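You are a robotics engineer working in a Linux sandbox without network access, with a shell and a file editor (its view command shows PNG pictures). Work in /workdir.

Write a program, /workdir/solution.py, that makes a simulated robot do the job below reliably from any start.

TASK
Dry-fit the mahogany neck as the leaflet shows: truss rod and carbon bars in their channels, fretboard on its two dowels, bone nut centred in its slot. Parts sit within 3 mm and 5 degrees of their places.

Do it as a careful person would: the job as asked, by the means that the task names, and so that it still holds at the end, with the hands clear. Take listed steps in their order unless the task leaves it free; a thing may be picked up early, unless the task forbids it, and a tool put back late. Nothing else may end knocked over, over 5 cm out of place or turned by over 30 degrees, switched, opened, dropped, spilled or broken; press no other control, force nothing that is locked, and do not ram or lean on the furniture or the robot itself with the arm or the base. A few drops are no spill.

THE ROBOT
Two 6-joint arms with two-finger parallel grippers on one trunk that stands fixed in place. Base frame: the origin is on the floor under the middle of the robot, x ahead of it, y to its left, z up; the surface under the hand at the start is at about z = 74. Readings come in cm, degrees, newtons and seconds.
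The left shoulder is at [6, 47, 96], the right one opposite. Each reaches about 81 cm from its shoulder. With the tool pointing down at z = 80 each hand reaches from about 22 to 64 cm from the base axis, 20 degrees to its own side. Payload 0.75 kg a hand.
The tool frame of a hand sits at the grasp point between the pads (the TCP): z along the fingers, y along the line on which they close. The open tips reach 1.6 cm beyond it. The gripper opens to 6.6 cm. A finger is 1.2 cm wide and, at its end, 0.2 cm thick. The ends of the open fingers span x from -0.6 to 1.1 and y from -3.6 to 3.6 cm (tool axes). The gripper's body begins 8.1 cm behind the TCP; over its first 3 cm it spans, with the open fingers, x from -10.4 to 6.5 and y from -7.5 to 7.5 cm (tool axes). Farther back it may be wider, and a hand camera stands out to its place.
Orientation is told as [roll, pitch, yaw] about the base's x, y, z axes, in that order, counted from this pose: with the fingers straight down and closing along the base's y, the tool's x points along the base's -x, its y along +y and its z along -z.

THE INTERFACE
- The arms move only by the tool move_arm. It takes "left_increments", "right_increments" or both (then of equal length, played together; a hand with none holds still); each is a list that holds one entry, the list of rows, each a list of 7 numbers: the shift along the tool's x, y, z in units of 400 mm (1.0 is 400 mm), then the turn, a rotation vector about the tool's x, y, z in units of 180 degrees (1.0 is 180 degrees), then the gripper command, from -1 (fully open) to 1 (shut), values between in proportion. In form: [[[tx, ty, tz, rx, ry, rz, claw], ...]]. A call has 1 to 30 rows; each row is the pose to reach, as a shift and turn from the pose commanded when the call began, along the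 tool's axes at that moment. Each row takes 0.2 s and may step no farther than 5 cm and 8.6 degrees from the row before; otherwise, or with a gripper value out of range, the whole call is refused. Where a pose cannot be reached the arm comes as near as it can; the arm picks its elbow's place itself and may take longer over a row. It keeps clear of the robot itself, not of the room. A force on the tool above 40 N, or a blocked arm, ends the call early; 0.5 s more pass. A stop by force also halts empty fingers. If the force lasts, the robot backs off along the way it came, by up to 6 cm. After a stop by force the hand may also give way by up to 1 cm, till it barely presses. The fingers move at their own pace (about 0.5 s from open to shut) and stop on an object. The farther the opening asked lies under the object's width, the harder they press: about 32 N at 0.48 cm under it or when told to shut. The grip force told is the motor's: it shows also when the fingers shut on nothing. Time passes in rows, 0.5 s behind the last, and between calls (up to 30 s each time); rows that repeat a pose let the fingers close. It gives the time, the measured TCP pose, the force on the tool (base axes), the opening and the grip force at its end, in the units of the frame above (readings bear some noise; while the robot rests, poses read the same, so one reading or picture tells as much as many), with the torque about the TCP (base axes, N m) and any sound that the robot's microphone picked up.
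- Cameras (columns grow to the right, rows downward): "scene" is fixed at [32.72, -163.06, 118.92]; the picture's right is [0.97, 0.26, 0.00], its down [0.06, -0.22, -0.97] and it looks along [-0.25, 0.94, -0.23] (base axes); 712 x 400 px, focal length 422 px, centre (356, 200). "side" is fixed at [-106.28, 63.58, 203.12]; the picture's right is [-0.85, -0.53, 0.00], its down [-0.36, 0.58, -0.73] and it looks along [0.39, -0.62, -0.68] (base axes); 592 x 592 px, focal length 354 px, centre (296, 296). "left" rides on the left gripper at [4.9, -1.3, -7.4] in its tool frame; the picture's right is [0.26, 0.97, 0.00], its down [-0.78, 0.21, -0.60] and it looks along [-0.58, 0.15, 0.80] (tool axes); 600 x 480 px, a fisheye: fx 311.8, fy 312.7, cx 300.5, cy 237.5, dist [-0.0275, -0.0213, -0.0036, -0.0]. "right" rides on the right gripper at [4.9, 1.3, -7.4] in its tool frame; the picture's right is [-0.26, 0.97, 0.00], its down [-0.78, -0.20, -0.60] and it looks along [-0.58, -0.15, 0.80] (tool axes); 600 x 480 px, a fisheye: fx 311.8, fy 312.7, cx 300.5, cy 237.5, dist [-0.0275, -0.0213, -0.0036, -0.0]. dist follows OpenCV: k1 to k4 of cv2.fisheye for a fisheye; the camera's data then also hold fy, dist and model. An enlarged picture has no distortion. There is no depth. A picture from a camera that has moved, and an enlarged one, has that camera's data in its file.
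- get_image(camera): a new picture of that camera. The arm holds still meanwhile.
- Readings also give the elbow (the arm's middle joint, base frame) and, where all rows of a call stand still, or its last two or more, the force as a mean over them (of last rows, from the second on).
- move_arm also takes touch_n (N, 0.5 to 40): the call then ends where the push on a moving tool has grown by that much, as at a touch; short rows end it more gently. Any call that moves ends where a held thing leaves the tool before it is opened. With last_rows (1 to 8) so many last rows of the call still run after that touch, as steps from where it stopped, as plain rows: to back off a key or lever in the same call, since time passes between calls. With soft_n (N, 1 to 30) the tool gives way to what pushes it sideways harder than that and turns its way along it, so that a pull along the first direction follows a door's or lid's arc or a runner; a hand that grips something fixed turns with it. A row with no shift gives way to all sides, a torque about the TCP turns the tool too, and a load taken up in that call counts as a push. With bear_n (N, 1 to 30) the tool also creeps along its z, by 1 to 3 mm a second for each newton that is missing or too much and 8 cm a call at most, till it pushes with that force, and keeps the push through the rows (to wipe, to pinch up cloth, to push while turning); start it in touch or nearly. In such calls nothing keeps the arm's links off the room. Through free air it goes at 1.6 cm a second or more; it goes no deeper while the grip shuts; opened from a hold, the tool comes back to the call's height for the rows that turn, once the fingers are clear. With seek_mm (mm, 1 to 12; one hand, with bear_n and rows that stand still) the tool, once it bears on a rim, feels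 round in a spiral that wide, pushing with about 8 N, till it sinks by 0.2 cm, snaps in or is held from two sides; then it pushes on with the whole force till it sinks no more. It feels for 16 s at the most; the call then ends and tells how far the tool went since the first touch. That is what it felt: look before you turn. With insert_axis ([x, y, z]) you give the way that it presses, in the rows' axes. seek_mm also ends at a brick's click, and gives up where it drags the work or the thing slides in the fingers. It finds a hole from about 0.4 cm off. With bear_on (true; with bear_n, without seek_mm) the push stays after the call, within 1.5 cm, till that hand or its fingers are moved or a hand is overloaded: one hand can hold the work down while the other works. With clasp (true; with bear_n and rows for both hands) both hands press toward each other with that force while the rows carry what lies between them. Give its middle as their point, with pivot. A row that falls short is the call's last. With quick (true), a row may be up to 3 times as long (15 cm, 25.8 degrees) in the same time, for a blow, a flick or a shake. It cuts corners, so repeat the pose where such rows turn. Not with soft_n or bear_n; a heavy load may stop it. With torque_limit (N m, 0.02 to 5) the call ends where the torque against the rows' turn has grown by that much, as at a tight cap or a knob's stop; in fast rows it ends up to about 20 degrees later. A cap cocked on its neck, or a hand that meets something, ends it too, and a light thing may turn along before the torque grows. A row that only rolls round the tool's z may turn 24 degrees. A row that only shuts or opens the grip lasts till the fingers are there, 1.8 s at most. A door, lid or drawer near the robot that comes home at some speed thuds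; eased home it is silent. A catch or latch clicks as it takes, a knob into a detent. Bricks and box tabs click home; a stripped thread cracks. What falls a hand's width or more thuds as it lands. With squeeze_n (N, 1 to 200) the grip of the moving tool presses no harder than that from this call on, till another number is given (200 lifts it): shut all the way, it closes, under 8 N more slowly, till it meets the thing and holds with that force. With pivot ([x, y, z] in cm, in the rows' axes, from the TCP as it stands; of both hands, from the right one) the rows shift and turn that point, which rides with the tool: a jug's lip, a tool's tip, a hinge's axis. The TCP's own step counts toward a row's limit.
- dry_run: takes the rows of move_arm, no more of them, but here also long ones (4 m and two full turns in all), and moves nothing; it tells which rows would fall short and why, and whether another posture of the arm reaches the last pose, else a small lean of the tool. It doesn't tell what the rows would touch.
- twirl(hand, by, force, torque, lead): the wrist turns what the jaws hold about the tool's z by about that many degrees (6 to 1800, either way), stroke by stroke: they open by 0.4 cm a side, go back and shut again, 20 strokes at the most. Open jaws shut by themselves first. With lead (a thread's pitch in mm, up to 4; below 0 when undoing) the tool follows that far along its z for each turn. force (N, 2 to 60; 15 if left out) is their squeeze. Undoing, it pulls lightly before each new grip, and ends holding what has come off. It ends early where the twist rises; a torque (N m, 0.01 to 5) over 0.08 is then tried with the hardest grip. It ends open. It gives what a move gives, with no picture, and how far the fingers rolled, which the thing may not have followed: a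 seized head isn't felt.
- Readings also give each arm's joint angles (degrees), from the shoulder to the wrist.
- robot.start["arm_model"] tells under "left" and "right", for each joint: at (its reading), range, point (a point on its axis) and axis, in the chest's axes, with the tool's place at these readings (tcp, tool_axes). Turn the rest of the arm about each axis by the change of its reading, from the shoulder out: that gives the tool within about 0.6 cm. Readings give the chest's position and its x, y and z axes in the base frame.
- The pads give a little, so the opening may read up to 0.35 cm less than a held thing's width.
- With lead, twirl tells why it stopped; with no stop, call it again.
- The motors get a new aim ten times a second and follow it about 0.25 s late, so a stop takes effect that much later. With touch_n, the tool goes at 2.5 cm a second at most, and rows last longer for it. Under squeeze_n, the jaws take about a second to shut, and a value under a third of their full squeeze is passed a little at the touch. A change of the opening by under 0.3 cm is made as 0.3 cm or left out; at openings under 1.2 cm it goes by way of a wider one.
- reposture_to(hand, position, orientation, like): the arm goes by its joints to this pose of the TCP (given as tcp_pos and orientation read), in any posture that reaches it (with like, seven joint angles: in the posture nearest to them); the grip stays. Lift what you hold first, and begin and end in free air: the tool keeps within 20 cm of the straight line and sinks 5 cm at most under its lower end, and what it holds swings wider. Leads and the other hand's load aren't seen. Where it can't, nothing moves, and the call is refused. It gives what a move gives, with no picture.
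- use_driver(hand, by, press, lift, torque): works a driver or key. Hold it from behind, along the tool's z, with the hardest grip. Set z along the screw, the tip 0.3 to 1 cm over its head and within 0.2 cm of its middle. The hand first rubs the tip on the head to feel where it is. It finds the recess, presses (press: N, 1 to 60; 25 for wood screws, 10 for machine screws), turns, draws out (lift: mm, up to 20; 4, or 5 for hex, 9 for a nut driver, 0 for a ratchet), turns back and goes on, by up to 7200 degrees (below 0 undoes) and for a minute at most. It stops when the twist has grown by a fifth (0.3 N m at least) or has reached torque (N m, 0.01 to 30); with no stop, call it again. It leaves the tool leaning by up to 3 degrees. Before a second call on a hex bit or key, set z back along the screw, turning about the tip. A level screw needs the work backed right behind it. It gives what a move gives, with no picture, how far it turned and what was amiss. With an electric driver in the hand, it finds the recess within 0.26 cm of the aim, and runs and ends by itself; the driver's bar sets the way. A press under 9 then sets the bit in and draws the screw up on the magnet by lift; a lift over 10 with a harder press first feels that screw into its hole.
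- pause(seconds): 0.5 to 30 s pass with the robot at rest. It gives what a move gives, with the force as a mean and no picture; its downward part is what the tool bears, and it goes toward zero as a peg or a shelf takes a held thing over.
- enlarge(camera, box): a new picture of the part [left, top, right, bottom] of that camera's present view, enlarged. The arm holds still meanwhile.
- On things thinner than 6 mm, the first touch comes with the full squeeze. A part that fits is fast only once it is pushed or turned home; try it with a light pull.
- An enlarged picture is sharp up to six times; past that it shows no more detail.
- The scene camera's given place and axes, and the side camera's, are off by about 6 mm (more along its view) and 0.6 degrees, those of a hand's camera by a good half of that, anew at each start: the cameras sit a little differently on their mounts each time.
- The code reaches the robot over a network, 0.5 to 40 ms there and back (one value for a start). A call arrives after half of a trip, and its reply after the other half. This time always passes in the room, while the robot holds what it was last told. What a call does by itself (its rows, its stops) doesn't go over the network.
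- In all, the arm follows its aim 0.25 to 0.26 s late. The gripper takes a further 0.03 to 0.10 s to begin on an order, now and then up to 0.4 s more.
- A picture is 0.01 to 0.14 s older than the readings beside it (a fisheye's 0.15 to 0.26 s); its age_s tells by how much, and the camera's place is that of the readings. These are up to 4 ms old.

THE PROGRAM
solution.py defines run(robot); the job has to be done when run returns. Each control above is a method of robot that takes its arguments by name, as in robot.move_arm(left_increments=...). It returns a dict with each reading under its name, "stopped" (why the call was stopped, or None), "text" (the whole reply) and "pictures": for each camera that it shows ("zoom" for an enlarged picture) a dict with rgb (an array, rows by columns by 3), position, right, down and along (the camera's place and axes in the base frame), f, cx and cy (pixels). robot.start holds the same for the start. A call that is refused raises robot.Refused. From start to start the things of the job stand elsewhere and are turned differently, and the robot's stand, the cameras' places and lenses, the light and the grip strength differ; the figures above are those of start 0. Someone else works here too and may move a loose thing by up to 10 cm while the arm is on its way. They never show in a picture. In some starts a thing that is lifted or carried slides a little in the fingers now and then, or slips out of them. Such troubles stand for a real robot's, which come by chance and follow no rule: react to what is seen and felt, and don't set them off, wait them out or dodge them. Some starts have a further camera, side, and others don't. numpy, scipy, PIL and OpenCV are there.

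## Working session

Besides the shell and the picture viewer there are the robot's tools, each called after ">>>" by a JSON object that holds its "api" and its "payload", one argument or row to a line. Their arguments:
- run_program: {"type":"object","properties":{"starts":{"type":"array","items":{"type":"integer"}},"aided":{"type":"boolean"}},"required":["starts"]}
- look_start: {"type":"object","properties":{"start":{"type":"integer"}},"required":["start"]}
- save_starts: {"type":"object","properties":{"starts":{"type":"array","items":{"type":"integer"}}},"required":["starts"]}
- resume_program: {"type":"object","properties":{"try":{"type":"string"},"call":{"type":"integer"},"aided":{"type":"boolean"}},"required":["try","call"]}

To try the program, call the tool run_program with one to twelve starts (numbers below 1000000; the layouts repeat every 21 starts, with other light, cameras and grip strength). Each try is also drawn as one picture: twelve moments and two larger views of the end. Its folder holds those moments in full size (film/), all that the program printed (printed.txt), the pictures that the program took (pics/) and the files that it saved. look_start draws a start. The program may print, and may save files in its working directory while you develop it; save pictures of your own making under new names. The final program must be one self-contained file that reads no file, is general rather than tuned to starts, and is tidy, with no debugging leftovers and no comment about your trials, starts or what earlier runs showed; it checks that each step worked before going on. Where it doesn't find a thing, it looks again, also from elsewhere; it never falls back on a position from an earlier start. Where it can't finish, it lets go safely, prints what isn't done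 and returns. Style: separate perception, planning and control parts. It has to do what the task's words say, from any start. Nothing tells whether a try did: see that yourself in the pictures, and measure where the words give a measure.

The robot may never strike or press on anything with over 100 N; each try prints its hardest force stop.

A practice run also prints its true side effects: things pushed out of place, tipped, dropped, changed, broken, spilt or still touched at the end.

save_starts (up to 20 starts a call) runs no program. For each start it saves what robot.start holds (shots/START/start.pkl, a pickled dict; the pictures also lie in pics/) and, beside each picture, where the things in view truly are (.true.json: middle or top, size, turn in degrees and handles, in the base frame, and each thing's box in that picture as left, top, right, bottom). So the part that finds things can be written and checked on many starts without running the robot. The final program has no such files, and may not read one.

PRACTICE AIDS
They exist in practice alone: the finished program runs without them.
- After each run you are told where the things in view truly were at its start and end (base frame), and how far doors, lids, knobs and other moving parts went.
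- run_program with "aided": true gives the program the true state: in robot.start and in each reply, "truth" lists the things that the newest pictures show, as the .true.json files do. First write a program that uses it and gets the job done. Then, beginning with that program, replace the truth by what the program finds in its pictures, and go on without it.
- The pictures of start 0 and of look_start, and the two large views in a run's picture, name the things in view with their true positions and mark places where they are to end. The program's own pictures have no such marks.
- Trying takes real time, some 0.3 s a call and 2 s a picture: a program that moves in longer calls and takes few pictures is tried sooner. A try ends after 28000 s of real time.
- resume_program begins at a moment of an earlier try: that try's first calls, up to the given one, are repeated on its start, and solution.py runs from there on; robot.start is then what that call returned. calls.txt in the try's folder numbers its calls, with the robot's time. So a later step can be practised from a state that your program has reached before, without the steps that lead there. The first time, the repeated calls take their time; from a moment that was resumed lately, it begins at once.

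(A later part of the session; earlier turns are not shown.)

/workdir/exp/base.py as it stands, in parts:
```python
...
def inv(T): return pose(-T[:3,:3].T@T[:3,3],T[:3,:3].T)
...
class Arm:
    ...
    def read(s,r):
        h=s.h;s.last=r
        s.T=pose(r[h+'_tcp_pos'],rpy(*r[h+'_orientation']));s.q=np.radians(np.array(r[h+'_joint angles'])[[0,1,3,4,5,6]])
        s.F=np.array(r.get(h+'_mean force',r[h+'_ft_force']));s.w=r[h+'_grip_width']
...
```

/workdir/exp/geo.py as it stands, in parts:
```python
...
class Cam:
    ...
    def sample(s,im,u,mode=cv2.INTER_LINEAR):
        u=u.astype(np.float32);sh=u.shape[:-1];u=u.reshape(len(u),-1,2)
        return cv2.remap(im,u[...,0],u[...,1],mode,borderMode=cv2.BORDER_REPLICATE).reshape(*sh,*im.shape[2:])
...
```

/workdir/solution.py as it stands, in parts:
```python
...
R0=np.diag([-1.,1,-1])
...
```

```bash
mkdir -p /workdir/src; cd /workdir/src; cat > 00_head.py <<'E'
"""Dry-fits a guitar neck: truss rod, two carbon bars, two dowels, fretboard and nut.

The parts of this file, in order: geometry, models, perception, calibration, planning, control, job.
Lengths are in cm and angles in radians. Poses are 4 x 4 matrices. Unless said otherwise they are in
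the neck frame: origin on the bench under the middle of the neck, y from heel to head, z up.
"""
import itertools
from dataclasses import dataclass, field

import cv2
import numpy as np
from scipy.ndimage import gaussian_filter1d
from scipy.spatial import ConvexHull
from scipy.spatial.transform import Rotation
E
cat > 10_geometry.py <<'E'
# ======================================================================================================
# Geometry
# ======================================================================================================
X, Y, Z = np.eye(3)
DEG = np.pi / 180


def norm(vectors):
    return np.linalg.norm(vectors, axis=-1)


def unit(vectors):
    return vectors / np.maximum(norm(vectors), 1e-12)[..., None]


def dot(a, b):
    return np.sum(a * b, axis=-1)


def turn(angle, axis):
    """Rotation matrices for one angle or an array of them."""
    vectors = np.asarray(angle, float)[..., None] * axis
    return Rotation.from_rotvec(vectors.reshape(-1, 3)).as_matrix().reshape(*vectors.shape, 3)


def rotvec(rotations):
    return Rotation.from_matrix(rotations.reshape(-1, 3, 3)).as_rotvec().reshape(rotations.shape[:-1])


def pose(position=(0, 0, 0), rotation=np.eye(3)):
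    position = np.asarray(position, float)
    result = np.zeros(np.broadcast_shapes(position.shape[:-1], rotation.shape[:-2]) + (4, 4))
    result[..., :3, :3], result[..., :3, 3], result[..., 3, 3] = rotation, position, 1
    return result


def frame(position, *axes):
    """A pose from three rounded axes."""
    return pose(position, Rotation.from_matrix(np.transpose(axes)).as_matrix())


def origin(poses):
    return poses[..., :3, 3]


def inverse(poses):
    back = np.swapaxes(poses[..., :3, :3], -1, -2)
    return pose(-dot(back, origin(poses)[..., None, :]), back)


def carry(poses, points):
    """Maps points (n x 3) through one pose or through each of many."""
    return np.asarray(points, float) @ np.swapaxes(poses[..., :3, :3], -1, -2) + origin(poses)[..., None, :]


def point(poses, local):
    return carry(poses, [local])[..., 0, :]


def shifted(poses, shift):
    return pose(shift) @ poses


def twisted(poses, twist, pivot):
    """Shifts by twist[:3] and turns by the rotation vector twist[3:] about the pivot."""
    twist = np.asarray(twist, float)
    rotation = turn(1.0, twist[..., 3:])
    return pose(pivot - dot(rotation, np.asarray(pivot)[..., None, :]) + twist[..., :3], rotation) @ poses


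def twist_between(start, end, pivot):
    motion = end @ inverse(start)
    moved = dot(motion[..., :3, :3], np.asarray(pivot)[..., None, :]) + origin(motion)
    return np.concatenate([moved - pivot, rotvec(motion[..., :3, :3])], axis=-1)


def between(start, end, step, angle, pivot=None):
    """Even steps from one pose (left out) to another, with the pivot on a straight line."""
    pivot = origin(start) if pivot is None else pivot
    twist = twist_between(start, end, pivot)
    way = norm(twist[:3]) + norm(twist[3:]) * norm(origin(start) - pivot)
    count = int(np.ceil(max(way / step, norm(twist[3:]) / angle, 1)))
    return twisted(start, np.outer(np.arange(1, count + 1) / count, twist), pivot)


def spread(shift, angle):
    """The six standard deviations of a twist; either half may be one number or three."""
    return np.concatenate([np.broadcast_to(shift, 3), np.broadcast_to(angle, 3) * DEG])


class Solid:
    """A convex body."""

    def __init__(self, corners):
        self.corners = np.array(corners, float)
        planes = ConvexHull(self.corners).equations
        self.planes = planes[np.unique(planes.round(4) + 0.0, axis=0, return_index=True)[1]]

    def at(self, place):
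        moved = object.__new__(Solid)
        moved.corners, moved.planes = carry(place, self.corners), self.planes @ inverse(place)
        return moved

    def heights(self, points):
        return points @ self.planes[:, :3].T + self.planes[:, 3]

    def distance(self, points):
        """A lower bound of each point's distance; negative inside."""
        return self.heights(points).max(axis=-1)

    def hides(self, eye, points, grow):
        """Tells for each point whether the sight line to it passes through the body."""
        near, far = self.heights(eye) - grow, self.heights(points) - grow
        cut = near / np.where(near == far, 1e-12, near - far)
        enters = np.where(near > 0, np.where(far < 0, cut, 1), 0).max(axis=-1)
        leaves = np.where((near <= 0) & (far > 0), cut, 1).min(axis=-1)
        return enters < leaves

    def ridges(self):
        """Yields each edge's two ends and the normals of the two faces that meet there."""
        touches = abs(self.heights(self.corners)) < 1e-3
        for faces in itertools.combinations(range(len(self.planes)), 2):
            ends = self.corners[touches[:, faces].all(axis=1)]
            if len(ends) == 2:
                yield ends[0], ends[1], self.planes[faces, :3]

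    def wires(self, step):
        """Points along the edges."""
        return np.vstack([np.linspace(a, b, int(norm(b - a) / step) + 2) for a, b, _ in self.ridges()])


def box(xs, ys, zs):
    return Solid(list(itertools.product(xs, ys, zs)))


def slab(outline, zs):
    """A body that is symmetric in x, from its half widths along y."""
    return Solid([(side * x, y, z) for x, y in outline for side in (-1, 1) for z in zs])


def cylinder(radius, ends, axis, sides=12):
    rim = turn(np.arange(sides) * 2 * np.pi / sides, axis) @ (X * radius / np.cos(np.pi / sides) ** 0.5)
    return Solid(np.vstack([rim + end * axis for end in ends]))
E
cat > 20_models.py <<'E'
# ======================================================================================================
# Models: the shapes of the neck, the parts and the gripper, and the edges that a camera can see on them
# ======================================================================================================
# A contrast holds weights on log red, green and blue; the weighted sum is higher on an edge's inner side.
LIGHT = np.array([0.55, 0.4, 0.05])
DARK = -LIGHT
BLUE = np.array([-0.6, 0.0, 0.6])
PALE = np.array([-1.0, 0.0, 1.1])
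ANY = np.zeros(3)
EDGE = np.dtype([("point", float, 3), ("tangent", float, 3), ("inward", float, 3), ("contrast", float, 3),
                 ("faces", float, (2, 3)), ("spacing", float)])


def edge_samples(points, tangent, inward, contrast, faces, spacing):
    samples = np.zeros(len(points), EDGE)
    for name, value in zip(EDGE.names, (points, tangent, inward, contrast, faces, spacing)):
        samples[name] = value
    return samples


def line(start, end, inward, contrast, faces=(Z, -Z)):
    """Samples of a straight edge, each with the spacing at which it is needed.

    The edge shows where just one of its two faces looks at the camera; by default it always does.
    """
    start, way = np.array(start, float), np.subtract(end, start)
    count = 2 ** int(np.ceil(np.log2(max(norm(way) / 0.2, 4 if norm(way) > 0.3 else 2))))
    index = np.arange(1, count)
    spacing = np.maximum(norm(way), 1.5) * (index & -index) / count
    return edge_samples(start + np.outer(index / count, way), unit(way), inward, contrast, faces, spacing)


def ring(centre, radius, contrast):
    index = np.arange(1, 17)
    out = turn(index * np.pi / 8, Z) @ X
    return edge_samples(centre + radius * out, np.cross(Z, out), -out, contrast, (Z, -Z), 0.3 * (index & -index))


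def rectangle(xs, ys, z, contrast):
    corners = np.array([(xs[i], ys[j], z) for i, j in ((0, 0), (1, 0), (1, 1), (0, 1))])
    return np.concatenate([line(a, b, unit(corners.mean(axis=0) - (a + b) / 2), contrast)
                           for a, b in zip(corners, np.roll(corners, -1, axis=0))])


def silhouette(solid, contrast):
    return np.concatenate([line(a, b, -unit(faces.sum(axis=0)), contrast, faces) for a, b, faces in solid.ridges()])


def mirrored(edges):
    """The edges together with their mirror image in x."""
    twin = edges.copy()
    for name in ("point", "tangent", "inward", "faces"):
        twin[name][..., 0] *= -1
    return np.concatenate([edges, twin])


@dataclass(eq=False)
class Shape:
    solids: list
    edges: np.ndarray

    def __post_init__(self):
        self.corners = np.vstack([solid.corners for solid in self.solids])
        self.size = np.ptp(self.corners, axis=0)


NECK_TOP, HEAD_TOP, JIG_TOP, CLAMP_TOP = 3.1, 2.34, 0.89, 2.03
HEEL, NUT_SLOT = -32.05, (14.96, 15.59)
NECK_OUTLINE = ((2.9, HEEL), (2.15, 16.35))
HEAD_OUTLINE = ((2.2, 16.35), (2.34, 17.14), (3.715, 19.88), (3.15, 30.3), (1.5, 32.05))
ROD_CHANNEL_END, POCKET_END = 11.02, -28.76
BAR_CHANNEL_X, BAR_CHANNEL_Y = 1.15, (-26.65, 9.52)
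DOWEL_HOLES = ((1.25, -29.21), (1.25, 13.15))
TUNER_HOLES = tuple(itertools.product((-2.01, 2.01), (21.375, 25.2, 29.03)))
CLAMPS = (((2.835, 4.275), (-27.08, -23.06)), ((2.28, 3.735), (7.92, 11.93)), ((-4.275, -2.835), (-27.08, -23.06)),
          ((-3.735, -2.28), (7.92, 11.93)), ((-2.19, 2.19), (-33.41, HEEL)), ((-1.5, 1.5), (32.07, 33.8)))
BENCH_X, BENCH_Y = (-25.7, 30.0), (-37.0, 36.0)


def neck_shape():
    jig = box((-5, 5), (-34.04, 34.04), (0, JIG_TOP))
    solids = [jig, slab(NECK_OUTLINE, (JIG_TOP, NECK_TOP)), slab(HEAD_OUTLINE[1:], (JIG_TOP, HEAD_TOP))]
    solids += [box(xs, ys, (JIG_TOP, CLAMP_TOP)) for xs, ys in CLAMPS]
    rim = NECK_TOP - 0.02
    half = [line((*NECK_OUTLINE[0], rim), (*NECK_OUTLINE[1], rim), -X, LIGHT),
            line((0.525, HEEL, rim), (0.525, POCKET_END, rim), X, LIGHT),
            line((0.335, POCKET_END, rim), (0.335, ROD_CHANNEL_END, rim), X, LIGHT),
            line((0.525, HEEL, rim), (2.9, HEEL, rim), Y, ANY),
            rectangle((BAR_CHANNEL_X - 0.295, BAR_CHANNEL_X + 0.295), BAR_CHANNEL_Y, rim, DARK)]
    half += [line((*a, HEAD_TOP), (*b, HEAD_TOP), -X, LIGHT) for a, b in zip(HEAD_OUTLINE[1:3], HEAD_OUTLINE[2:4])]
    edges = [mirrored(np.concatenate(half)), silhouette(jig, DARK),
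             line((-0.335, ROD_CHANNEL_END, rim), (0.335, ROD_CHANNEL_END, rim), Y, LIGHT)]
    edges += [line((-2, y, rim), (2, y, rim), side * Y, LIGHT) for y, side in zip((*NUT_SLOT, 16.35), (-1, 1, -1))]
    edges += [rectangle(xs, ys, CLAMP_TOP - 0.02, LIGHT) for xs, ys in CLAMPS]
    edges += [ring((*hole, rim), 0.32, DARK) for hole in DOWEL_HOLES]
    edges += [ring((*hole, HEAD_TOP), 0.49, DARK) for hole in TUNER_HOLES]
    return Shape(solids, np.concatenate(edges))


def plain_shape(solid, contrast):
    return Shape([solid], silhouette(solid, contrast))


def rod_shape():
    body = box((-0.3, 0.3), (-16.4, 19.4), (-0.45, 0.45))
    ends = [box((-0.3, 0.3), ys, (-0.45, 0.45)) for ys in ((-18.4, -16.4), (19.4, 21.4))]
    brass = cylinder(0.45, (-21.4, -18.4), Y)
    edges = [silhouette(body, BLUE), silhouette(ends[1], PALE), silhouette(brass, ANY),
             line((-0.3, -16.4, 0.45), (0.3, -16.4, 0.45), Y, BLUE), line((-0.3, 19.4, 0.45), (0.3, 19.4, 0.45), -Y, BLUE)]
    return Shape([body, *ends, brass], np.concatenate(edges))


BOARD_LENGTH, SCALE_LENGTH = 47.0, 63.65
BOARD_Y = NUT_SLOT[0] - BOARD_LENGTH / 2


def board_half_width(y):
    return np.interp(y, (-BOARD_LENGTH / 2, BOARD_LENGTH / 2), (2.9, 2.15))


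def board_shape():
    body = slab([(board_half_width(y), y) for y in (-BOARD_LENGTH / 2, BOARD_LENGTH / 2)], (-0.3, 0.3))
    frets = BOARD_LENGTH / 2 - SCALE_LENGTH * (1 - 2 ** (-np.arange(23) / 12))
    edges = [silhouette(body, ANY)]
    edges += [ring((x, y - BOARD_Y, 0.3), 0.35, DARK) for x, y in DOWEL_HOLES]
    edges += [ring((1.25, (frets[n - 1] + frets[n]) / 2, 0.3), 0.3, DARK) for n in (3, 5, 7, 9, 12, 15, 17, 19, 21)]
    for y, side in itertools.product(frets[1:], (-1, 1)):
        edges.append(line((-2, y + side * 0.05, 0.3), (2, y + side * 0.05, 0.3), -side * Y, DARK))
    return Shape([body], np.concatenate(edges))


NECK, ROD, BOARD = neck_shape(), rod_shape(), board_shape()
BAR = plain_shape(box((-0.25, 0.25), (-18, 18), (-0.3, 0.3)), DARK)
DOWEL = plain_shape(cylinder(0.3, (-0.9, 0.9), Z), DARK)
NUT = plain_shape(box((-0.25, 0.25), (-2.15, 2.15), (-0.6, 0.6)), PALE)
BLOCK = plain_shape(box((-4.5, 4.5), (-4.5, 4.5), (-1, 1)), DARK)

# The gripper, in its tool frame. The fingers are given shut, the one on the side of +y.
TIP_X, TIP_Z, FULL_OPENING = (-0.16, 0.85), 1.6, 6.6
TIP = np.array([np.mean(TIP_X), 0, TIP_Z])
FINGER = (Solid([(x, y, z) for xs, ys, z in ((TIP_X, (0, 0.16), TIP_Z), ((-1.55, 1.7), (0.33, 2.0), -2.6))
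                 for x in xs for y in ys]),
          Solid([(x, y, z) for xs, ys, z in (((-1.55, 1.7), (0.33, 2.0), -2.6), ((-2.3, 2.9), (0.5, 2.7), -4.6),
                                             ((-3.2, 2.6), (0.8, 2.9), -8.1)) for x in xs for y in ys]))
PALM = (box((-3.2, 2.6), (-7.5, 7.5), (-11, -8.1)), box((-3.8, 3.8), (-3.8, 3.8), (-21, -11)),
        box((-10.4, -3), (-2.6, 2.6), (-14.5, -9.5)))
LENS_HOUSING = box((2.6, 6.5), (-2.8, 2.8), (-10.5, -7.0))
HALF_TURNED = pose(rotation=np.diag([1.0, -1, 1]))


def finger_places(opening):
    return pose((0, opening / 2, 0)), HALF_TURNED @ pose((0, opening / 2, 0))


def finger_solids(opening):
    return [solid.at(place) for place in finger_places(opening) for solid in FINGER]


def fingertip_edges(opening):
    """The outline that the hand's own camera sees of both fingertips."""
    edges = []
    for side in (-1, 1):
        back, front = (np.array([x, side * opening / 2, TIP_Z]) for x in TIP_X)
        outer = front + (0, side * 0.162, 0)
        edges += [line(back, front, side * Y, DARK), line(front, outer, -X, DARK),
                  line(outer, outer + (0.22, side * 0.553, -1.2), -side * Y - X, DARK),
                  line(back, back + (-0.495, side * 0.125, -1.5), side * Y, DARK)]
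    return np.concatenate(edges)
E
sed -i 's/HALF_TURNED/OTHER_SIDE/g' 20_models.py
cat > 30_perception.py <<'E'
# ======================================================================================================
# Perception: fits the models' edges to pictures, and searches pictures for the neck and the parts
# ======================================================================================================
class View:
    """One picture, with its lens, its camera's place and the bodies that hide something in it."""

    def __init__(self, picture):
        self.picture = picture
        self.height, self.width = picture["rgb"].shape[:2]
        self.focal = picture["f"]
        self.reported = frame(picture["position"], picture["right"], picture["down"], picture["along"])
        self.place = self.reported
        self.fingers = []
        self.screens = []

    @property
    def eye(self):
        return origin(self.place)

    def pixels(self, points):
        local = (points - self.eye) @ self.place[:3, :3]
        lens = self.picture
        if lens.get("model") == "fisheye":
            radius = np.maximum(norm(local[..., :2]), 1e-9)
            angle = np.arctan2(radius, local[..., 2])
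            bent = angle * np.polyval([*lens["dist"][::-1], 1], np.minimum(angle, 1.2) ** 2)
            flat = local[..., :2] * (bent / radius)[..., None] * (lens["f"], lens["fy"])
        else:
            flat = local[..., :2] / np.maximum(local[..., 2:], 1e-3) * lens["f"]
        return flat + (lens["cx"] - 0.5, lens["cy"] - 0.5)

    def shows(self, points, margin=4):
        """Tells which points lie in the picture and behind neither a finger nor another body."""
        pixels = self.pixels(points)
        seen = np.all((pixels > margin) & (pixels < (self.width - margin, self.height - margin)), axis=-1)
        seen &= unit(points - self.eye) @ self.place[:3, 2] > 0.55
        for finger in self.fingers:
            seen[seen] = ~finger.at(self.place).hides(self.eye, points[seen], 0.05)
        for solid in self.screens:
            seen[seen] = ~solid.hides(self.eye, points[seen], -0.05)
        return seen

    def colours(self, pixels, blur=0.6):
        image = cv2.GaussianBlur(self.picture["rgb"].astype(np.float32), (0, 0), blur)
        grid = pixels.reshape(len(pixels), -1, 2).astype(np.float32)
        colours = cv2.remap(image, grid, None, cv2.INTER_LINEAR, borderMode=cv2.BORDER_REPLICATE)
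        return colours.reshape(*pixels.shape[:-1], 3)


def log_colour(colours):
    return np.log(colours + 15)


def placed(edges, place):
    moved = edges.copy()
    moved["point"] = carry(place, edges["point"])
    for name in ("tangent", "inward", "faces"):
        moved[name] = edges[name] @ place[:3, :3].T
    return moved


def visible_edges(view, shape, place, gap=9):
    """The samples of a shape that a view should show, thinned to about so many pixels apart."""
    eye = point(inverse(place), view.eye)
    edges = shape.edges[shape.edges["spacing"] * view.focal >= gap * norm(shape.edges["point"] - eye)]
    sight = unit(edges["point"] - eye)
    facing = dot(edges["faces"], sight[:, None]) < 0
    edges = edges[(facing[:, 0] != facing[:, 1]) & (abs(dot(sight, edges["tangent"])) < 0.97)]
    edges = edges[view.shows(carry(place, edges["point"]))]
    for solid in shape.solids:
        edges = edges[~solid.hides(eye, edges["point"], -0.04)]
    return edges


@dataclass
class Matches:
    """Model points, each with the plane through the camera and the picture edge found for it."""
    points: np.ndarray
    eyes: np.ndarray
    normals: np.ndarray
    pixel: np.ndarray
    found: np.ndarray

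    def misses(self, place):
        return dot(carry(place, self.points) - self.eyes, self.normals)


def match_edges(view, shape, place, reach):
    """Looks for the picture's edge within reach (cm) to either side of each visible sample."""
    local = visible_edges(view, shape, place)
    if len(local) == 0:
        return None
    edges = placed(local, place)
    points, sight = edges["point"], edges["point"] - view.eye
    across = unit(np.cross(sight, edges["tangent"]))
    across *= np.where(dot(across, edges["inward"]) < 0, -1, 1)[:, None]
    pixels = view.pixels(points)
    pixel = norm(sight) / view.focal
    slope = (view.pixels(points + pixel[:, None] * across) - pixels)
    span = np.clip(reach / pixel, 2.5, 60)
    step = max(0.6, span.max() / 30)
    offsets = step * np.arange(-int(span.max() / step) - 5, int(span.max() / step) + 6)
    profile = view.colours(pixels[:, None] + offsets[:, None] * slope[:, None], max(0.6, step))
    change = gaussian_filter1d(log_colour(profile), 1.7, axis=1, order=1) * 5
    strength = np.where(edges["contrast"].any(axis=1)[:, None], dot(change, edges["contrast"][:, None]),
                        0.6 * norm(change))
    peaks = (strength >= np.roll(strength, 1, 1)) & (strength > np.roll(strength, -1, 1)) & (strength > 0.07)
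    peaks &= abs(offsets) <= span[:, None]
    merit = peaks * np.sqrt(abs(strength)) * np.exp(-(offsets / span[:, None]) ** 2)
    rows, best = np.arange(len(points))[:, None], merit.argmax(axis=1).clip(5, len(offsets) - 6)[:, None]
    window = best + np.arange(-4, 5)
    rise = gaussian_filter1d(profile, 1.0, axis=1, order=1)
    weight = np.maximum(dot(rise[rows, window], rise[rows, best]), 0) ** 2 + 1e-9
    offset = dot(weight, offsets[window]) / weight.sum(axis=1)
    normals = unit(np.cross(sight + (offset * pixel)[:, None] * across, edges["tangent"]))
    return Matches(local["point"], np.tile(view.eye, (len(points), 1)), normals, pixel, peaks.any(axis=1))


@dataclass
class Fit:
    """A pose with its information matrix (for twists about the pivot) and how well the pictures bear it out."""
    place: np.ndarray
    information: np.ndarray
    support: float = 0.0
    count: int = 0


def fit_shape(views, shape, guess, deviations, reaches, pivot=None):
    """Moves a shape from its guessed pose onto the pictures' edges, searching ever nearer."""
    pivot = origin(guess) if pivot is None else pivot
    prior = np.diag(deviations ** -2.0) if deviations.ndim == 1 else np.linalg.inv(deviations)
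    fit = Fit(guess, prior)
    for reach in reaches:
        groups = list(filter(None, (match_edges(view, shape, fit.place, reach) for view in views)))
        if not groups:
            return Fit(guess, prior)
        matches = Matches(*(np.concatenate(column) for column in zip(*(vars(group).values() for group in groups))))
        noise = np.hypot(0.4 * matches.pixel, 0.012)
        place = fit.place
        for shrink in (0.6, 0.4, 0.25, 0.2):
            misses, width = matches.misses(place), np.maximum(noise, reach * shrink)
            weights = matches.found / (width ** 2 + misses ** 2) * min(0.5, 60 / len(misses))
            slopes = np.hstack([matches.normals, np.cross(carry(place, matches.points) - pivot, matches.normals)])
            information = slopes.T @ (weights[:, None] * slopes) + prior
            pull = slopes.T @ (weights * misses) + prior @ twist_between(guess, place, pivot)
            place = twisted(place, -np.linalg.solve(information, pull), pivot)
        close = matches.found & (abs(matches.misses(place)) < 3 * noise)
        fit = Fit(place, information, close.mean(), len(close))
    return fit


def narrowing(reach):
    """Search widths that shrink from the given one."""
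    return [*np.geomspace(reach, 0.06, int(np.log(reach / 0.06) / 0.5) + 2), 0.06]


def plane_grid(xs, ys, z, cell):
    x, y = np.meshgrid(np.arange(*xs, cell), np.arange(*ys, cell), indexing="ij")
    return np.stack([x, y, np.full_like(x, z)], axis=-1)


def search_neck(view, guess, shift, yaws, pitches, cell):
    """Correlates the neck's edges with a picture laid flat; returns the neck's pose as that view has it."""
    eye, camera = point(inverse(guess), view.eye), view.place
    view.place = inverse(guess) @ camera
    edges = NECK.edges[NECK.edges["spacing"] >= cell]
    facing = dot(edges["faces"], (edges["point"] - eye)[:, None]) < 0
    edges = edges[(facing[:, 0] != facing[:, 1]) & ~NECK.solids[1].hides(eye, edges["point"], -0.04)]
    flat = eye + (edges["point"] - eye) * ((NECK_TOP - eye[2]) / (edges["point"][:, 2:] - eye[2]))
    low, high = flat.min(axis=0)[:2] - cell, flat.max(axis=0)[:2] + cell
    template = np.zeros((*np.ceil((high - low) / cell).astype(int), 2), np.float32)
    np.add.at(template, tuple(np.round((flat[:, :2] - low) / cell).astype(int).T),
              unit(edges["inward"][:, :2]) * (1, 3) * np.sign(edges["contrast"][:, :1]))
    grid = plane_grid((low[0] - shift, high[0] + shift), (low[1] - shift, high[1] + shift), NECK_TOP, cell)
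    clear = np.zeros((view.height, view.width), np.float32)
    coarse = plane_grid((-90, 90), (-90, 90), NECK_TOP, 1.0).reshape(-1, 3)
    clear[:] = finger_free(view)
    start, best = view.place, (-np.inf, None)
    for yaw, pitch in itertools.product(yaws, pitches):
        view.place = twisted(start, (0, 0, 0, pitch * DEG, 0, yaw * DEG), eye)
        pixels = view.pixels(grid).astype(np.float32)
        light = cv2.GaussianBlur(log_colour(view.colours(pixels)) @ np.float32(LIGHT), (0, 0), 1.2)
        slope = np.stack(np.gradient(light), axis=-1)
        slope *= (cv2.remap(clear, pixels, None, cv2.INTER_NEAREST) / (norm(slope) + 0.03))[..., None]
        _, score, _, corner = cv2.minMaxLoc(cv2.matchTemplate(slope, template, cv2.TM_CCORR))
        if score > best[0]:
            best = score, shifted(view.place, (shift - corner[1] * cell, shift - corner[0] * cell, 0))
    view.place = camera
    return camera @ inverse(best[1])


def finger_free(view):
    """A mask of the picture that is 0 on the hand's own fingers and at the dark rim of the lens."""
    dark = (cv2.GaussianBlur(view.picture["rgb"], (0, 0), 1.5).max(axis=2) < 80).astype(np.uint8)
    disc = cv2.getStructuringElement(cv2.MORPH_ELLIPSE, (19, 19))
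    large = cv2.dilate(cv2.morphologyEx(dark, cv2.MORPH_OPEN, disc), disc) & dark
    return 1 - cv2.dilate(large, np.ones((9, 9), np.uint8))
E
sed -i '/    clear = np.zeros((view.height, view.width), np.float32)/d; /    coarse = plane_grid((-90, 90)/d; s/    clear\[:\] = finger_free(view)/    clear = finger_free(view).astype(np.float32)/' 30_perception.py
cd ..; cat > dev.py <<'E'
# offline helpers: exec(open('dev.py').read())
import glob,pickle,time,sys,json,os
for _f in sorted(glob.glob('/workdir/src/*.py')):exec(compile(open(_f).read(),_f,'exec'))
exec(open('/workdir/devlib.py').read())
E
cat > devlib.py <<'E'
np.set_printoptions(precision=3,suppress=True,linewidth=190)
def dot_at(im,u,col,r=1.2):
    if np.all(abs(u)<5000):cv2.circle(im,tuple(int(v) for v in np.round(u*16)),int(r*16),col,-1,cv2.LINE_AA,4)
def canvas(view):return np.ascontiguousarray(view.picture['rgb'][...,::-1]).copy()
def draw(view,shape,place,im=None,reach=.06):
    im=canvas(view) if im is None else im
    m=match_edges(view,shape,place,reach)
    if m is None:return im
    ok=m.found&(abs(m.misses(place))<3*np.hypot(.4*m.pixel,.012))
    for u,k in zip(view.pixels(carry(place,m.points)),ok):dot_at(im,u,(0,255,0) if k else(255,0,255),1.3)
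    return im
def wire(view,solids,im=None,col=(0,255,255)):
    im=canvas(view) if im is None else im
    for s in solids:
        for u in view.pixels(s.wires(.15)):dot_at(im,u,col,.7)
    return im
def sheet(ims,cols=4,size=400,out='/workdir/v/a.png'):
    o=[]
    for i in ims:
        s=size/max(i.shape[:2]);i=cv2.resize(i,None,fx=s,fy=s,interpolation=cv2.INTER_AREA if s<1 else cv2.INTER_CUBIC);o.append(i)
    h=max(i.shape[0] for i in o);w=max(i.shape[1] for i in o)
    o=[cv2.copyMakeBorder(i,0,h-i.shape[0],0,w-i.shape[1],0) for i in o]
    while len(o)%cols:o.append(o[0]*0)
    cv2.imwrite(out,np.vstack([np.hstack(o[k:k+cols]) for k in range(0,len(o),cols)]))
def label(im,t):
    cv2.putText(im,t,(4,22),0,.7,(0,0,0),4);cv2.putText(im,t,(4,22),0,.7,(0,255,255),1);return im
def tw(t):return np.r_[t[:3],t[3:]/DEG]
E
cat > /tmp/a.py <<'E'
exec(open('dev.py').read())
L=pickle.load(open('runs/009_start13/log.pkl','rb'))
Zs=[e for e in L if e['k']=='pic' and 'w' in e];ims=[]
for h in('right','left'):
  for ws in((6.6,),(6.6,2.4),(6.6,3.8,2.4)):
    es=[e for e in Zs if e['cam']==h and 'side' in e and min(abs(e['w']-w) for w in ws)<.3]
    V=[]
    for e in es:
        v=View(e['p']);v.place=inverse(e['T'])@v.reported;v.w=e['w'];V.append(v)
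    t=time.time()
    for w in ws:
        vs=[v for v in V if abs(v.w-w)<.3];sh=Shape(list(FINGER)[:1],fingertip_edges(vs[0].w));sh.solids=[]
        f=fit_shape(vs,sh,np.eye(4) if w==6.6 else f.place,spread(.4,.4),narrowing(.8 if w==6.6 else .1),V[0].eye)
    print(h,ws,f.support,f.count,tw(twist_between(V[0].place,inverse(f.place)@V[0].place,V[0].eye)),time.time()-t)
  M=inverse(f.place)@V[0].place
  for e in Zs:
    if e['cam']==h and 'side' not in e and round(e['w']) in(7,2,1) and e['w']!=1.2:
        v=View(e['p']);v.place=M;ims.append(wire(v,finger_solids(e['w'])))
sheet(ims[:6],3,600)
E
python3 /tmp/a.py
```

```text
right (6.6,) 0.9772727272727273 44 [-0.416 -0.259  0.093 -0.192 -0.052  0.433] 0.06128859519958496
right (6.6, 2.4) 0.9090909090909091 44 [-0.422 -0.282  0.072 -0.241 -0.028  0.514] 0.08101654052734375
right (6.6, 3.8, 2.4) 0.9090909090909091 44 [-0.425 -0.285  0.069 -0.265 -0.009  0.523] 0.10224390029907227
left (6.6,) 1.0 44 [-0.163  0.151  0.164 -0.072  0.049  0.075] 0.06064605712890625
left (6.6, 2.4) 1.0 44 [-0.174  0.161  0.19  -0.043  0.109  0.046] 0.08306503295898438
left (6.6, 3.8, 2.4) 1.0 44 [-0.181  0.163  0.185 -0.032  0.166  0.057] 0.09991836547851562
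```

View /workdir/v/a.png

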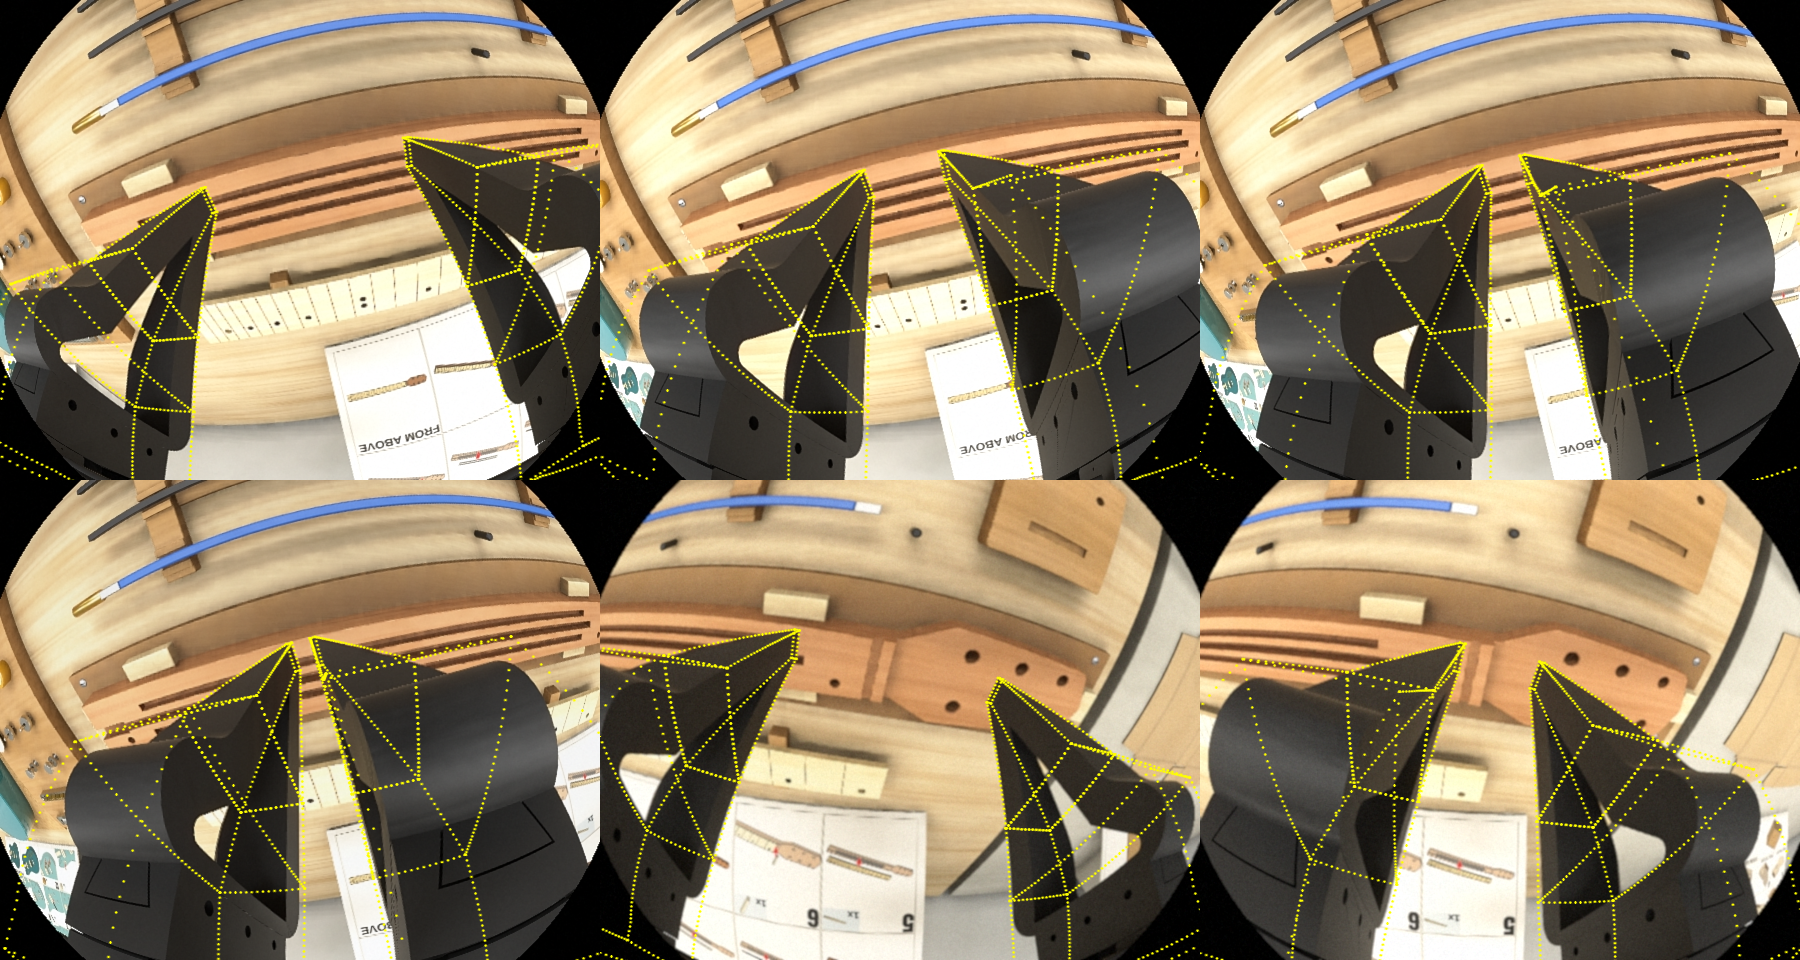

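```bash
cd /workdir/src; cat > 40_calibration.py <<'E'
# ======================================================================================================
# Calibration: the arms' kinematics, and how the true pose of a hand follows from its readings
# ======================================================================================================
JOINTS = [0, 1, 3, 4, 5, 6]


class Linkage:
    """The ideal kinematics of an arm with a spherical wrist, in the base frame."""

    def __init__(self, model, chest):
        points, angles = np.array(model["point"])[JOINTS] + chest, np.array(model["at"])[JOINTS] * DEG
        upper = points[2] - points[1]
        self.shoulder, self.limits = points[1], np.array(model["range"])[JOINTS] * DEG
        self.upper, self.fore = norm(upper), norm(points[4] - points[2])
        self.hand = norm(np.array(model["tcp"]) + chest - points[4])
        self.crank = np.arctan2(upper @ turn(angles[0], Z) @ X, upper[2]) - angles[1]

    def chain(self, q):
        """The tool's pose, and a point on and the direction of each joint's axis."""
        swing = turn(q[..., 0], Z)
        forearm = swing @ turn(q[..., 1] + q[..., 2], Y)
        rolled = forearm @ turn(q[..., 3], Z)
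        tool = rolled @ turn(q[..., 4], Y) @ turn(q[..., 5], Z)
        elbow = self.shoulder + self.upper * (swing @ turn(q[..., 1] + self.crank, Y))[..., 2]
        wrist = elbow + self.fore * forearm[..., 2]
        points = np.broadcast_arrays(self.shoulder, self.shoulder, elbow, wrist, wrist, wrist)
        axes = swing[..., 2], swing[..., 1], swing[..., 1], forearm[..., 2], rolled[..., 1], tool[..., 2]
        return pose(wrist + self.hand * tool[..., 2], tool), np.stack(points, axis=-2), np.stack(axes, axis=-2)

    def forward(self, q):
        return self.chain(q)[0]

    def jacobian(self, q):
        tool, points, axes = self.chain(q)
        return np.hstack([np.cross(axes, origin(tool) - points), axes]).T

    def inverse(self, tool):
        """Joint angles with the elbow up and the wrist bent down; a pose too far away gets a straight elbow."""
        way = origin(tool) - self.hand * tool[..., :3, 2] - self.shoulder
        swing = np.arctan2(way[..., 1], way[..., 0])
        cosine = (dot(way, way) - self.upper ** 2 - self.fore ** 2) / (2 * self.upper * self.fore)
        bend = np.arccos(np.clip(cosine, -1, 1))
        lean = np.arctan2(norm(way[..., :2]), way[..., 2])
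        lean = lean - np.arctan2(self.fore * np.sin(bend), self.upper + self.fore * cosine.clip(-1, 1))
        rest = turn(-lean - bend, Y) @ turn(-swing, Z) @ tool[..., :3, :3]
        wrist = (np.arctan2(rest[..., 1, 2], rest[..., 0, 2]), np.arccos(rest[..., 2, 2].clip(-1, 1)),
                 np.arctan2(rest[..., 2, 1], -rest[..., 2, 0]))
        return np.stack([swing, lean - self.crank, bend + self.crank, *wrist], axis=-1)


class Calibration:
    """Maps joint readings to the true tool pose in the neck frame, and learns from every look at the neck.

    The model has a base pose, joint offsets, sag under gravity and a tool offset. What it leaves over is
    interpolated between looks from similar postures.
    """
    PRIOR = np.r_[spread((8, 8, 0.7), (0.4, 0.4, 8)), spread(2.5 * DEG, 2.5), np.array([0.4, 0.4, 2, 2]) * DEG / 40,
                  spread(0.08, 0.15)]
    LOCAL = np.diag(spread(0.05, 0.1) ** 2)
    NOISE = np.diag(spread(0.012, 0.03) ** 2)

    def __init__(self, linkage, base):
        self.linkage, self.base = linkage, base
        self.values, self.covariance = np.zeros(len(self.PRIOR)), np.diag(self.PRIOR ** 2)
        self.postures, self.tools, self.errors, self.weights = np.zeros((0, 6)), [], [], np.zeros((0, 6))

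    def mounting(self, values=None):
        values = self.values if values is None else values
        return twisted(self.base, values[:6], point(self.base, self.linkage.shoulder))

    def slack(self, q, values):
        tool, points, axes = self.linkage.chain(q)
        arms = np.cross(axes, point(tool, (0, 0, -10))[..., None, :] - points)[..., 2]
        return values[6:12] - arms * np.r_[0, values[12:16], 0]

    def modelled(self, q, values):
        tool = self.linkage.forward(q + self.slack(q, values))
        return self.mounting(values) @ tool @ twisted(np.eye(4), values[16:], np.zeros(3))

    def kinship(self, q):
        apart = (q[..., None, :] - self.postures) / (np.array([20, 20, 25, 35, 35, 60]) * DEG)
        return np.exp(-0.5 * dot(apart, apart))

    def tool(self, q):
        tool = self.modelled(q, self.values)
        return twisted(tool, self.kinship(q) @ self.weights @ self.LOCAL, origin(tool))

    def joints(self, tool, rounds=4):
        """The readings at which the tool truly has these poses."""
        back = inverse(self.mounting())
        wanted = self.linkage.inverse(back @ tool)
        q = wanted - self.values[6:12]
        for _ in range(rounds):
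            q = q + (wanted - self.linkage.inverse(back @ self.tool(q)) + np.pi) % (2 * np.pi) - np.pi
        return q

    def slopes(self, q):
        tool = self.modelled(q, self.values)
        return np.stack([twist_between(tool, self.modelled(q, self.values + step), origin(tool)) / step.sum()
                         for step in np.diag(self.PRIOR * 1e-3)], axis=-1)

    def doubt(self, q):
        """The covariance of the tool's pose, for twists about the TCP."""
        slopes = self.slopes(q)
        return slopes @ self.covariance @ slopes.T + 2 * self.LOCAL

    def learn(self, q, tool, covariance):
        self.postures = np.vstack([self.postures, q])
        self.tools.append(tool)
        self.errors.append(covariance + self.NOISE)
        trust = np.linalg.inv(np.kron(self.kinship(self.postures), self.LOCAL) + block_diag(*self.errors))
        for last in (False, False, False, True):
            modelled = self.modelled(self.postures, self.values)
            misses = twist_between(modelled, np.array(self.tools), origin(modelled)).ravel()
            if last:
                self.weights = (trust @ misses).reshape(-1, 6)
                return
            slopes = self.slopes(self.postures).reshape(len(misses), -1)
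            self.covariance = np.linalg.inv(slopes.T @ trust @ slopes + np.diag(self.PRIOR ** -2))
            self.values = self.values + self.covariance @ (slopes.T @ trust @ misses - self.values / self.PRIOR ** 2)
E
sed -i 's/^from scipy.ndimage/from scipy.linalg import block_diag\nfrom scipy.ndimage/' 00_head.py
cat > 60_control.py <<'E'
# ======================================================================================================
# Control: moves a hand in spite of its soft, sticky joints, and takes its pictures
# ======================================================================================================
class Trouble(Exception):
    """A step that did not work out."""


class Hand:
    """One arm with its gripper and camera."""

    def __init__(self, robot, side):
        start = robot.start
        self.robot, self.side = robot, side
        self.linkage = Linkage(start["arm_model"][side], np.array(start["chest position"]))
        self.calibration = Calibration(self.linkage, np.eye(4))
        self.read(start)
        self.command = self.linkage.forward(self.q)
        self.claw = -1.0
        # How far the command has to lead each joint while its angle falls (first row) and rises.
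        self.lead = np.array([[-0.25, -1.4, 0.05, -0.1, -0.45, -0.3], [0.25, 0.15, 0.6, 0.3, -0.1, 0.2]]) * DEG
        self.told_mount = inverse(self.command) @ View(start["pictures"][side]).reported
        self.mount = self.told_mount

    def read(self, reply):
        """Takes the joint angles from a reply, refined by its finer reading of the pose."""
        side = self.side
        q = np.array(reply[f"{side}_joint angles"])[JOINTS] * DEG
        turned = Rotation.from_euler("xyz", reply[f"{side}_orientation"], degrees=True).as_matrix()
        told, tool = pose(reply[f"{side}_tcp_pos"], turned @ np.diag([-1.0, 1, -1])), self.linkage.forward(q)
        weights = 1 / spread(0.008, 0.04)
        slopes = np.vstack([self.linkage.jacobian(q) * weights[:, None], np.eye(6) * weights[-1]])
        misses = np.r_[twist_between(tool, told, origin(tool)) * weights, np.zeros(6)]
        self.q = q + np.linalg.lstsq(slopes, misses, rcond=None)[0]
        self.opening, self.squeeze = reply[f"{side}_grip_width"], reply[f"{side}_grasp_force"]

    @property
    def tool(self):
        return self.calibration.tool(self.q)

    def send(self, commands, claws=None):
        """Plays commanded poses (base frame), with rows put in where a step would be too long."""
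        rows, last = [], self.command
        for command, claw in zip(commands, [self.claw] * len(commands) if claws is None else claws):
            rows += [(step, claw) for step in between(last, command, 4.5, 8 * DEG)]
            last = command
        for first in range(0, len(rows), 30):
            poses, grips = zip(*rows[first:first + 30])
            steps = inverse(self.command) @ np.array(poses)
            table = np.column_stack([origin(steps) / 40, rotvec(steps[:, :3, :3]) / np.pi, grips])
            reply = self.robot.move_arm(**{f"{self.side}_increments": [table.tolist()]})
            self.command, self.claw = poses[-1], grips[-1]
            self.read(reply)
            if reply["stopped"] or any("out of reach" in key for key in reply):
                raise Trouble(f"the {self.side} arm stopped: {reply['stopped'] or 'out of reach'}")

    def led(self, path):
        """The joint commands that make the joints follow a path, and how each joint moves at its end."""
        commands, anchor, heading = [], self.q, np.zeros(6)
        for q in path:
            heading = np.clip(heading + (q - anchor) / (0.12 * DEG), -1, 1)
            commands.append(q + self.lead.mean(axis=0) + heading * np.ptp(self.lead, axis=0) / 2)
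            anchor = q
        return np.array(commands), heading

    def follow(self, path, learn=0.0):
        """Moves through joint angles. With learn, that share of the final miss corrects the leads."""
        commands, heading = self.led(path)
        self.send(self.linkage.forward(commands))
        miss = np.clip(path[-1] - self.q, -DEG, DEG) * learn * (abs(heading) == 1)
        self.lead += miss * np.where(np.array([[-1], [1]]) == heading, 1, 0.5)
E
cd ..; cat > build.py <<'E'
import sys,glob
# build.py            -> final solution.py
# build.py dev [exp]  -> with dev hooks (and an experiment's run())
s='\n\n'.join(open(f).read().rstrip('\n')+'\n' for f in sorted(glob.glob('/workdir/src/*.py')))
if len(sys.argv)>1:
    s+='\n\n'+open('/workdir/devlib.py').read()+'\n'+open('/workdir/hooks.py').read()
    for f in sys.argv[2:]:s+='\n'+open(f).read()
open('/workdir/solution.py','w').write(s)
E
cat > hooks.py <<'E'
import sys,pickle,time
sys.stdout=open('out.txt','w',buffering=1)
E
cat > exp/e8.py <<'E'
def run(robot):
    h=Hand(robot,'right');L=h.linkage;R0=np.diag([-1.,1,-1])
    print('start miss',tw(twist_between(h.command,frame(np.array(robot.start['arm_model']['right']['tcp'])+robot.start['chest position'],*robot.start['arm_model']['right']['tool_axes']),origin(h.command))))
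    for P,pitch in(([52,-24,84],10),([36,-26,84],10),([58,-4,84],35)):
        R=turn(pitch*DEG,X)@turn(np.pi/2,Z)@R0 if pitch<30 else turn(.69,Z)@turn(-pitch*DEG,Y)@R0
        G=pose(P,R);q=L.inverse(G);print(P,q/DEG)
        h.follow(np.linspace(h.q,L.inverse(shifted(G,3*Z)),14))
        up=lambda z:L.inverse(shifted(G,z*Z))
        for mode in('joint','jointoff','cart'):
            E=[];E2=[]
            for i in range(12):
                if mode=='joint':h.follow(np.array([up(z) for z in(.6,1.2,1.2,.8,.4,.2,0)]),.7 if i<3 else .3)
                if mode=='jointoff':
                    off=np.array([.4,0,.3,.4,0,.5])*DEG
                    h.follow(np.array([up(z)-off*k for z,k in((.6,.5),(1.2,1),(1.2,1),(.8,.5),(.4,.1),(.2,0),(0,0))]),.7 if i<3 else .3)
                if mode=='cart':
                    if i==0:C=h.command
                    h.send([shifted(C,z*Z+k*np.cross(Z,unit(origin(G)-L.shoulder))) for z,k in((1.2,-.3),(2.4,-.6),(2.4,-.6),(1.6,-.3),(.8,0),(.4,0),(.2,0),(0,0))])
                e=tw(twist_between(G,L.forward(h.q),origin(G)));E.append(e)
                if mode=='cart':C=shifted(C,-e[:3]*.3)
                if i%2:
                    q0=h.q;h.send([shifted(h.command,-z*Z) for z in(.15,.3)]);E2.append(tw(twist_between(L.forward(q0),L.forward(h.q),origin(G))))
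            E=np.array(E)[2:];print(mode.ljust(9),'mean',E.mean(0),'sd',E.std(0),'| on',np.mean(E2,0),np.std(E2,0))
        print('lead',h.lead/DEG)
E
python3 build.py dev exp/e8.py
```

```text
(no output)
```

>>> {"api": "run_program", "payload": {
  "starts": [1]
}}

```text
start 1: the program ran to its end; ended at 279 s after 165 calls; force stops 0; side effects: none; picture: runs/012_start1/film.png
truly, at the start (base frame, cm): blue truss rod middle [44.2, -4.9, 75.8], turned -94.0 degrees; carbon bar middle [35.9, -4.2, 75.7], turned -94.0 degrees; carbon bar middle [40.1, -4.5, 75.7], turned -94.0 degrees; dotted fretboard middle [64.9, 6.5, 75.7], turned -92.0 degrees; black dowel middle [31.3, 26.9, 74.9], turned 118.0 degrees; black dowel middle [29.8, 5.8, 74.9], turned -135.0 degrees; bone top nut middle [60.1, 15.7, 74.6], turned -104.0 degrees; rod rest middle [40.1, -4.5, 74.8], turned -94.0 degrees; dowel block middle [39.5, 29.0, 75.0], turned -90.0 degrees; mahogany neck middle [53.0, 4.6, 76.0], turned -90.0 degrees; gold speed knob middle [37.7, -37.3, 76.5], turned 90.0 degrees; gold speed knob middle [43.5, -37.3, 76.5], turned 90.0 degrees
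truly, at the end (base frame, cm): blue truss rod middle [44.2, -4.9, 75.8], turned -94.0 degrees; carbon bar middle [35.9, -4.2, 75.7], turned -94.0 degrees; carbon bar middle [40.1, -4.5, 75.7], turned -94.0 degrees; dotted fretboard middle [64.9, 6.5, 75.7], turned -92.0 degrees; bone top nut middle [60.1, 15.7, 74.6], turned -104.0 degrees; mahogany neck middle [53.0, 4.6, 76.0], turned -90.0 degrees; fretboard rest middle [64.9, 6.5, 74.7], turned -92.0 degrees; rod rest middle [40.1, -4.5, 74.8], turned -94.0 degrees; neck leaflet middle [82.3, -8.7, 87.3], turned -85.0 degrees; tailpiece stud middle [54.5, -37.5, 76.3], turned 90.0 degrees; thumbwheel post middle [49.3, -37.5, 76.5], turned 90.0 degrees; dowel block middle [39.5, 29.0, 75.0], turned -90.0 degrees; gold speed knob middle [43.5, -37.3, 76.5], turned 90.0 degrees; brass-saddled bridge middle [59.3, -42.5, 76.4], turned 0.0 degrees; tailpiece stud middle [54.5, -42.5, 76.3], turned 90.0 degrees; stop tailpiece middle [63.9, -42.5, 76.5], turned 0.0 degrees
```

```bash
cd /workdir; cat runs/012*/out.txt
```

```text
start miss [-0.037 -0.004 -0.008 -0.053 -0.021  0.031]
[52, -24, 84] [ 22.988  37.011  78.061  10.491  61.396 -71.761]
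joint     mean [-0.064  0.216  0.045  0.606  0.251 -0.365] sd [0.067 0.042 0.05  0.138 0.133 0.102] | on [ 0.003 -0.002 -0.25   0.017 -0.104 -0.023] [0.034 0.022 0.031 0.033 0.083 0.051]
jointoff  mean [-0.031  0.026 -0.016  0.007 -0.025  0.173] sd [0.073 0.028 0.072 0.042 0.212 0.05 ] | on [-0.025  0.011 -0.334 -0.023  0.065 -0.066] [0.042 0.027 0.069 0.05  0.104 0.027]
cart      mean [-0.011  0.008 -0.038  0.082  0.094 -0.037] sd [0.036 0.05  0.081 0.027 0.043 0.037] | on [ 0.011  0.021 -0.296 -0.009 -0.005 -0.043] [0.04  0.013 0.062 0.032 0.089 0.024]
lead [[-0.259 -1.327 -0.155 -0.611 -0.059 -0.036]
 [ 0.231  0.296  0.189 -0.722  0.096  0.332]]
[36, -26, 84] [ 30.273  13.087 119.277  12.641  43.258 -68.62 ]
joint     mean [ 0.011  0.048 -0.001  0.084  0.004  0.036] sd [0.101 0.087 0.098 0.248 0.259 0.155] | on [ 0.03   0.018 -0.339 -0.     0.035 -0.041] [0.044 0.022 0.074 0.041 0.062 0.083]
jointoff  mean [ 0.006 -0.014 -0.013  0.001 -0.026 -0.096] sd [0.043 0.046 0.036 0.089 0.173 0.123] | on [-0.016  0.004 -0.306 -0.002 -0.002 -0.037] [0.047 0.019 0.047 0.026 0.045 0.084]
cart      mean [-0.019  0.007 -0.052 -0.08  -0.015  0.106] sd [0.042 0.027 0.059 0.092 0.068 0.082] | on [-0.021  0.013 -0.339 -0.     0.02  -0.168] [0.04  0.02  0.04  0.03  0.047 0.034]
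lead [[-0.26  -1.288 -0.174 -0.896  0.319  0.509]
 [ 0.23   0.374  0.151 -1.292  0.285  0.605]]
[58, -4, 84] [39.578 52.617 55.103 -0.042 37.28   0.069]
joint     mean [ 0.024 -0.074 -0.061 -0.154 -0.069 -0.182] sd [0.057 0.046 0.113 0.136 0.159 0.042] | on [-0.004  0.001 -0.361 -0.027  0.024  0.01 ] [0.016 0.008 0.055 0.022 0.026 0.014]
jointoff  mean [ 0.09  -0.091  0.007 -0.363 -0.338  0.115] sd [0.098 0.064 0.112 0.17  0.19  0.139] | on [-0.013 -0.005 -0.342 -0.044  0.065 -0.007] [0.038 0.029 0.103 0.075 0.102 0.016]
cart      mean [-0.     0.02  -0.054 -0.57  -0.221  0.364] sd [0.038 0.035 0.137 0.057 0.061 0.028] | on [ 0.011  0.031 -0.269  0.061 -0.053 -0.001] [0.03  0.023 0.141 0.098 0.117 0.03 ]
lead [[-0.261 -1.452 -0.07  -0.896 -0.135  0.131]
 [ 0.229  0.047  0.359 -1.292  0.058 -0.151]]
```

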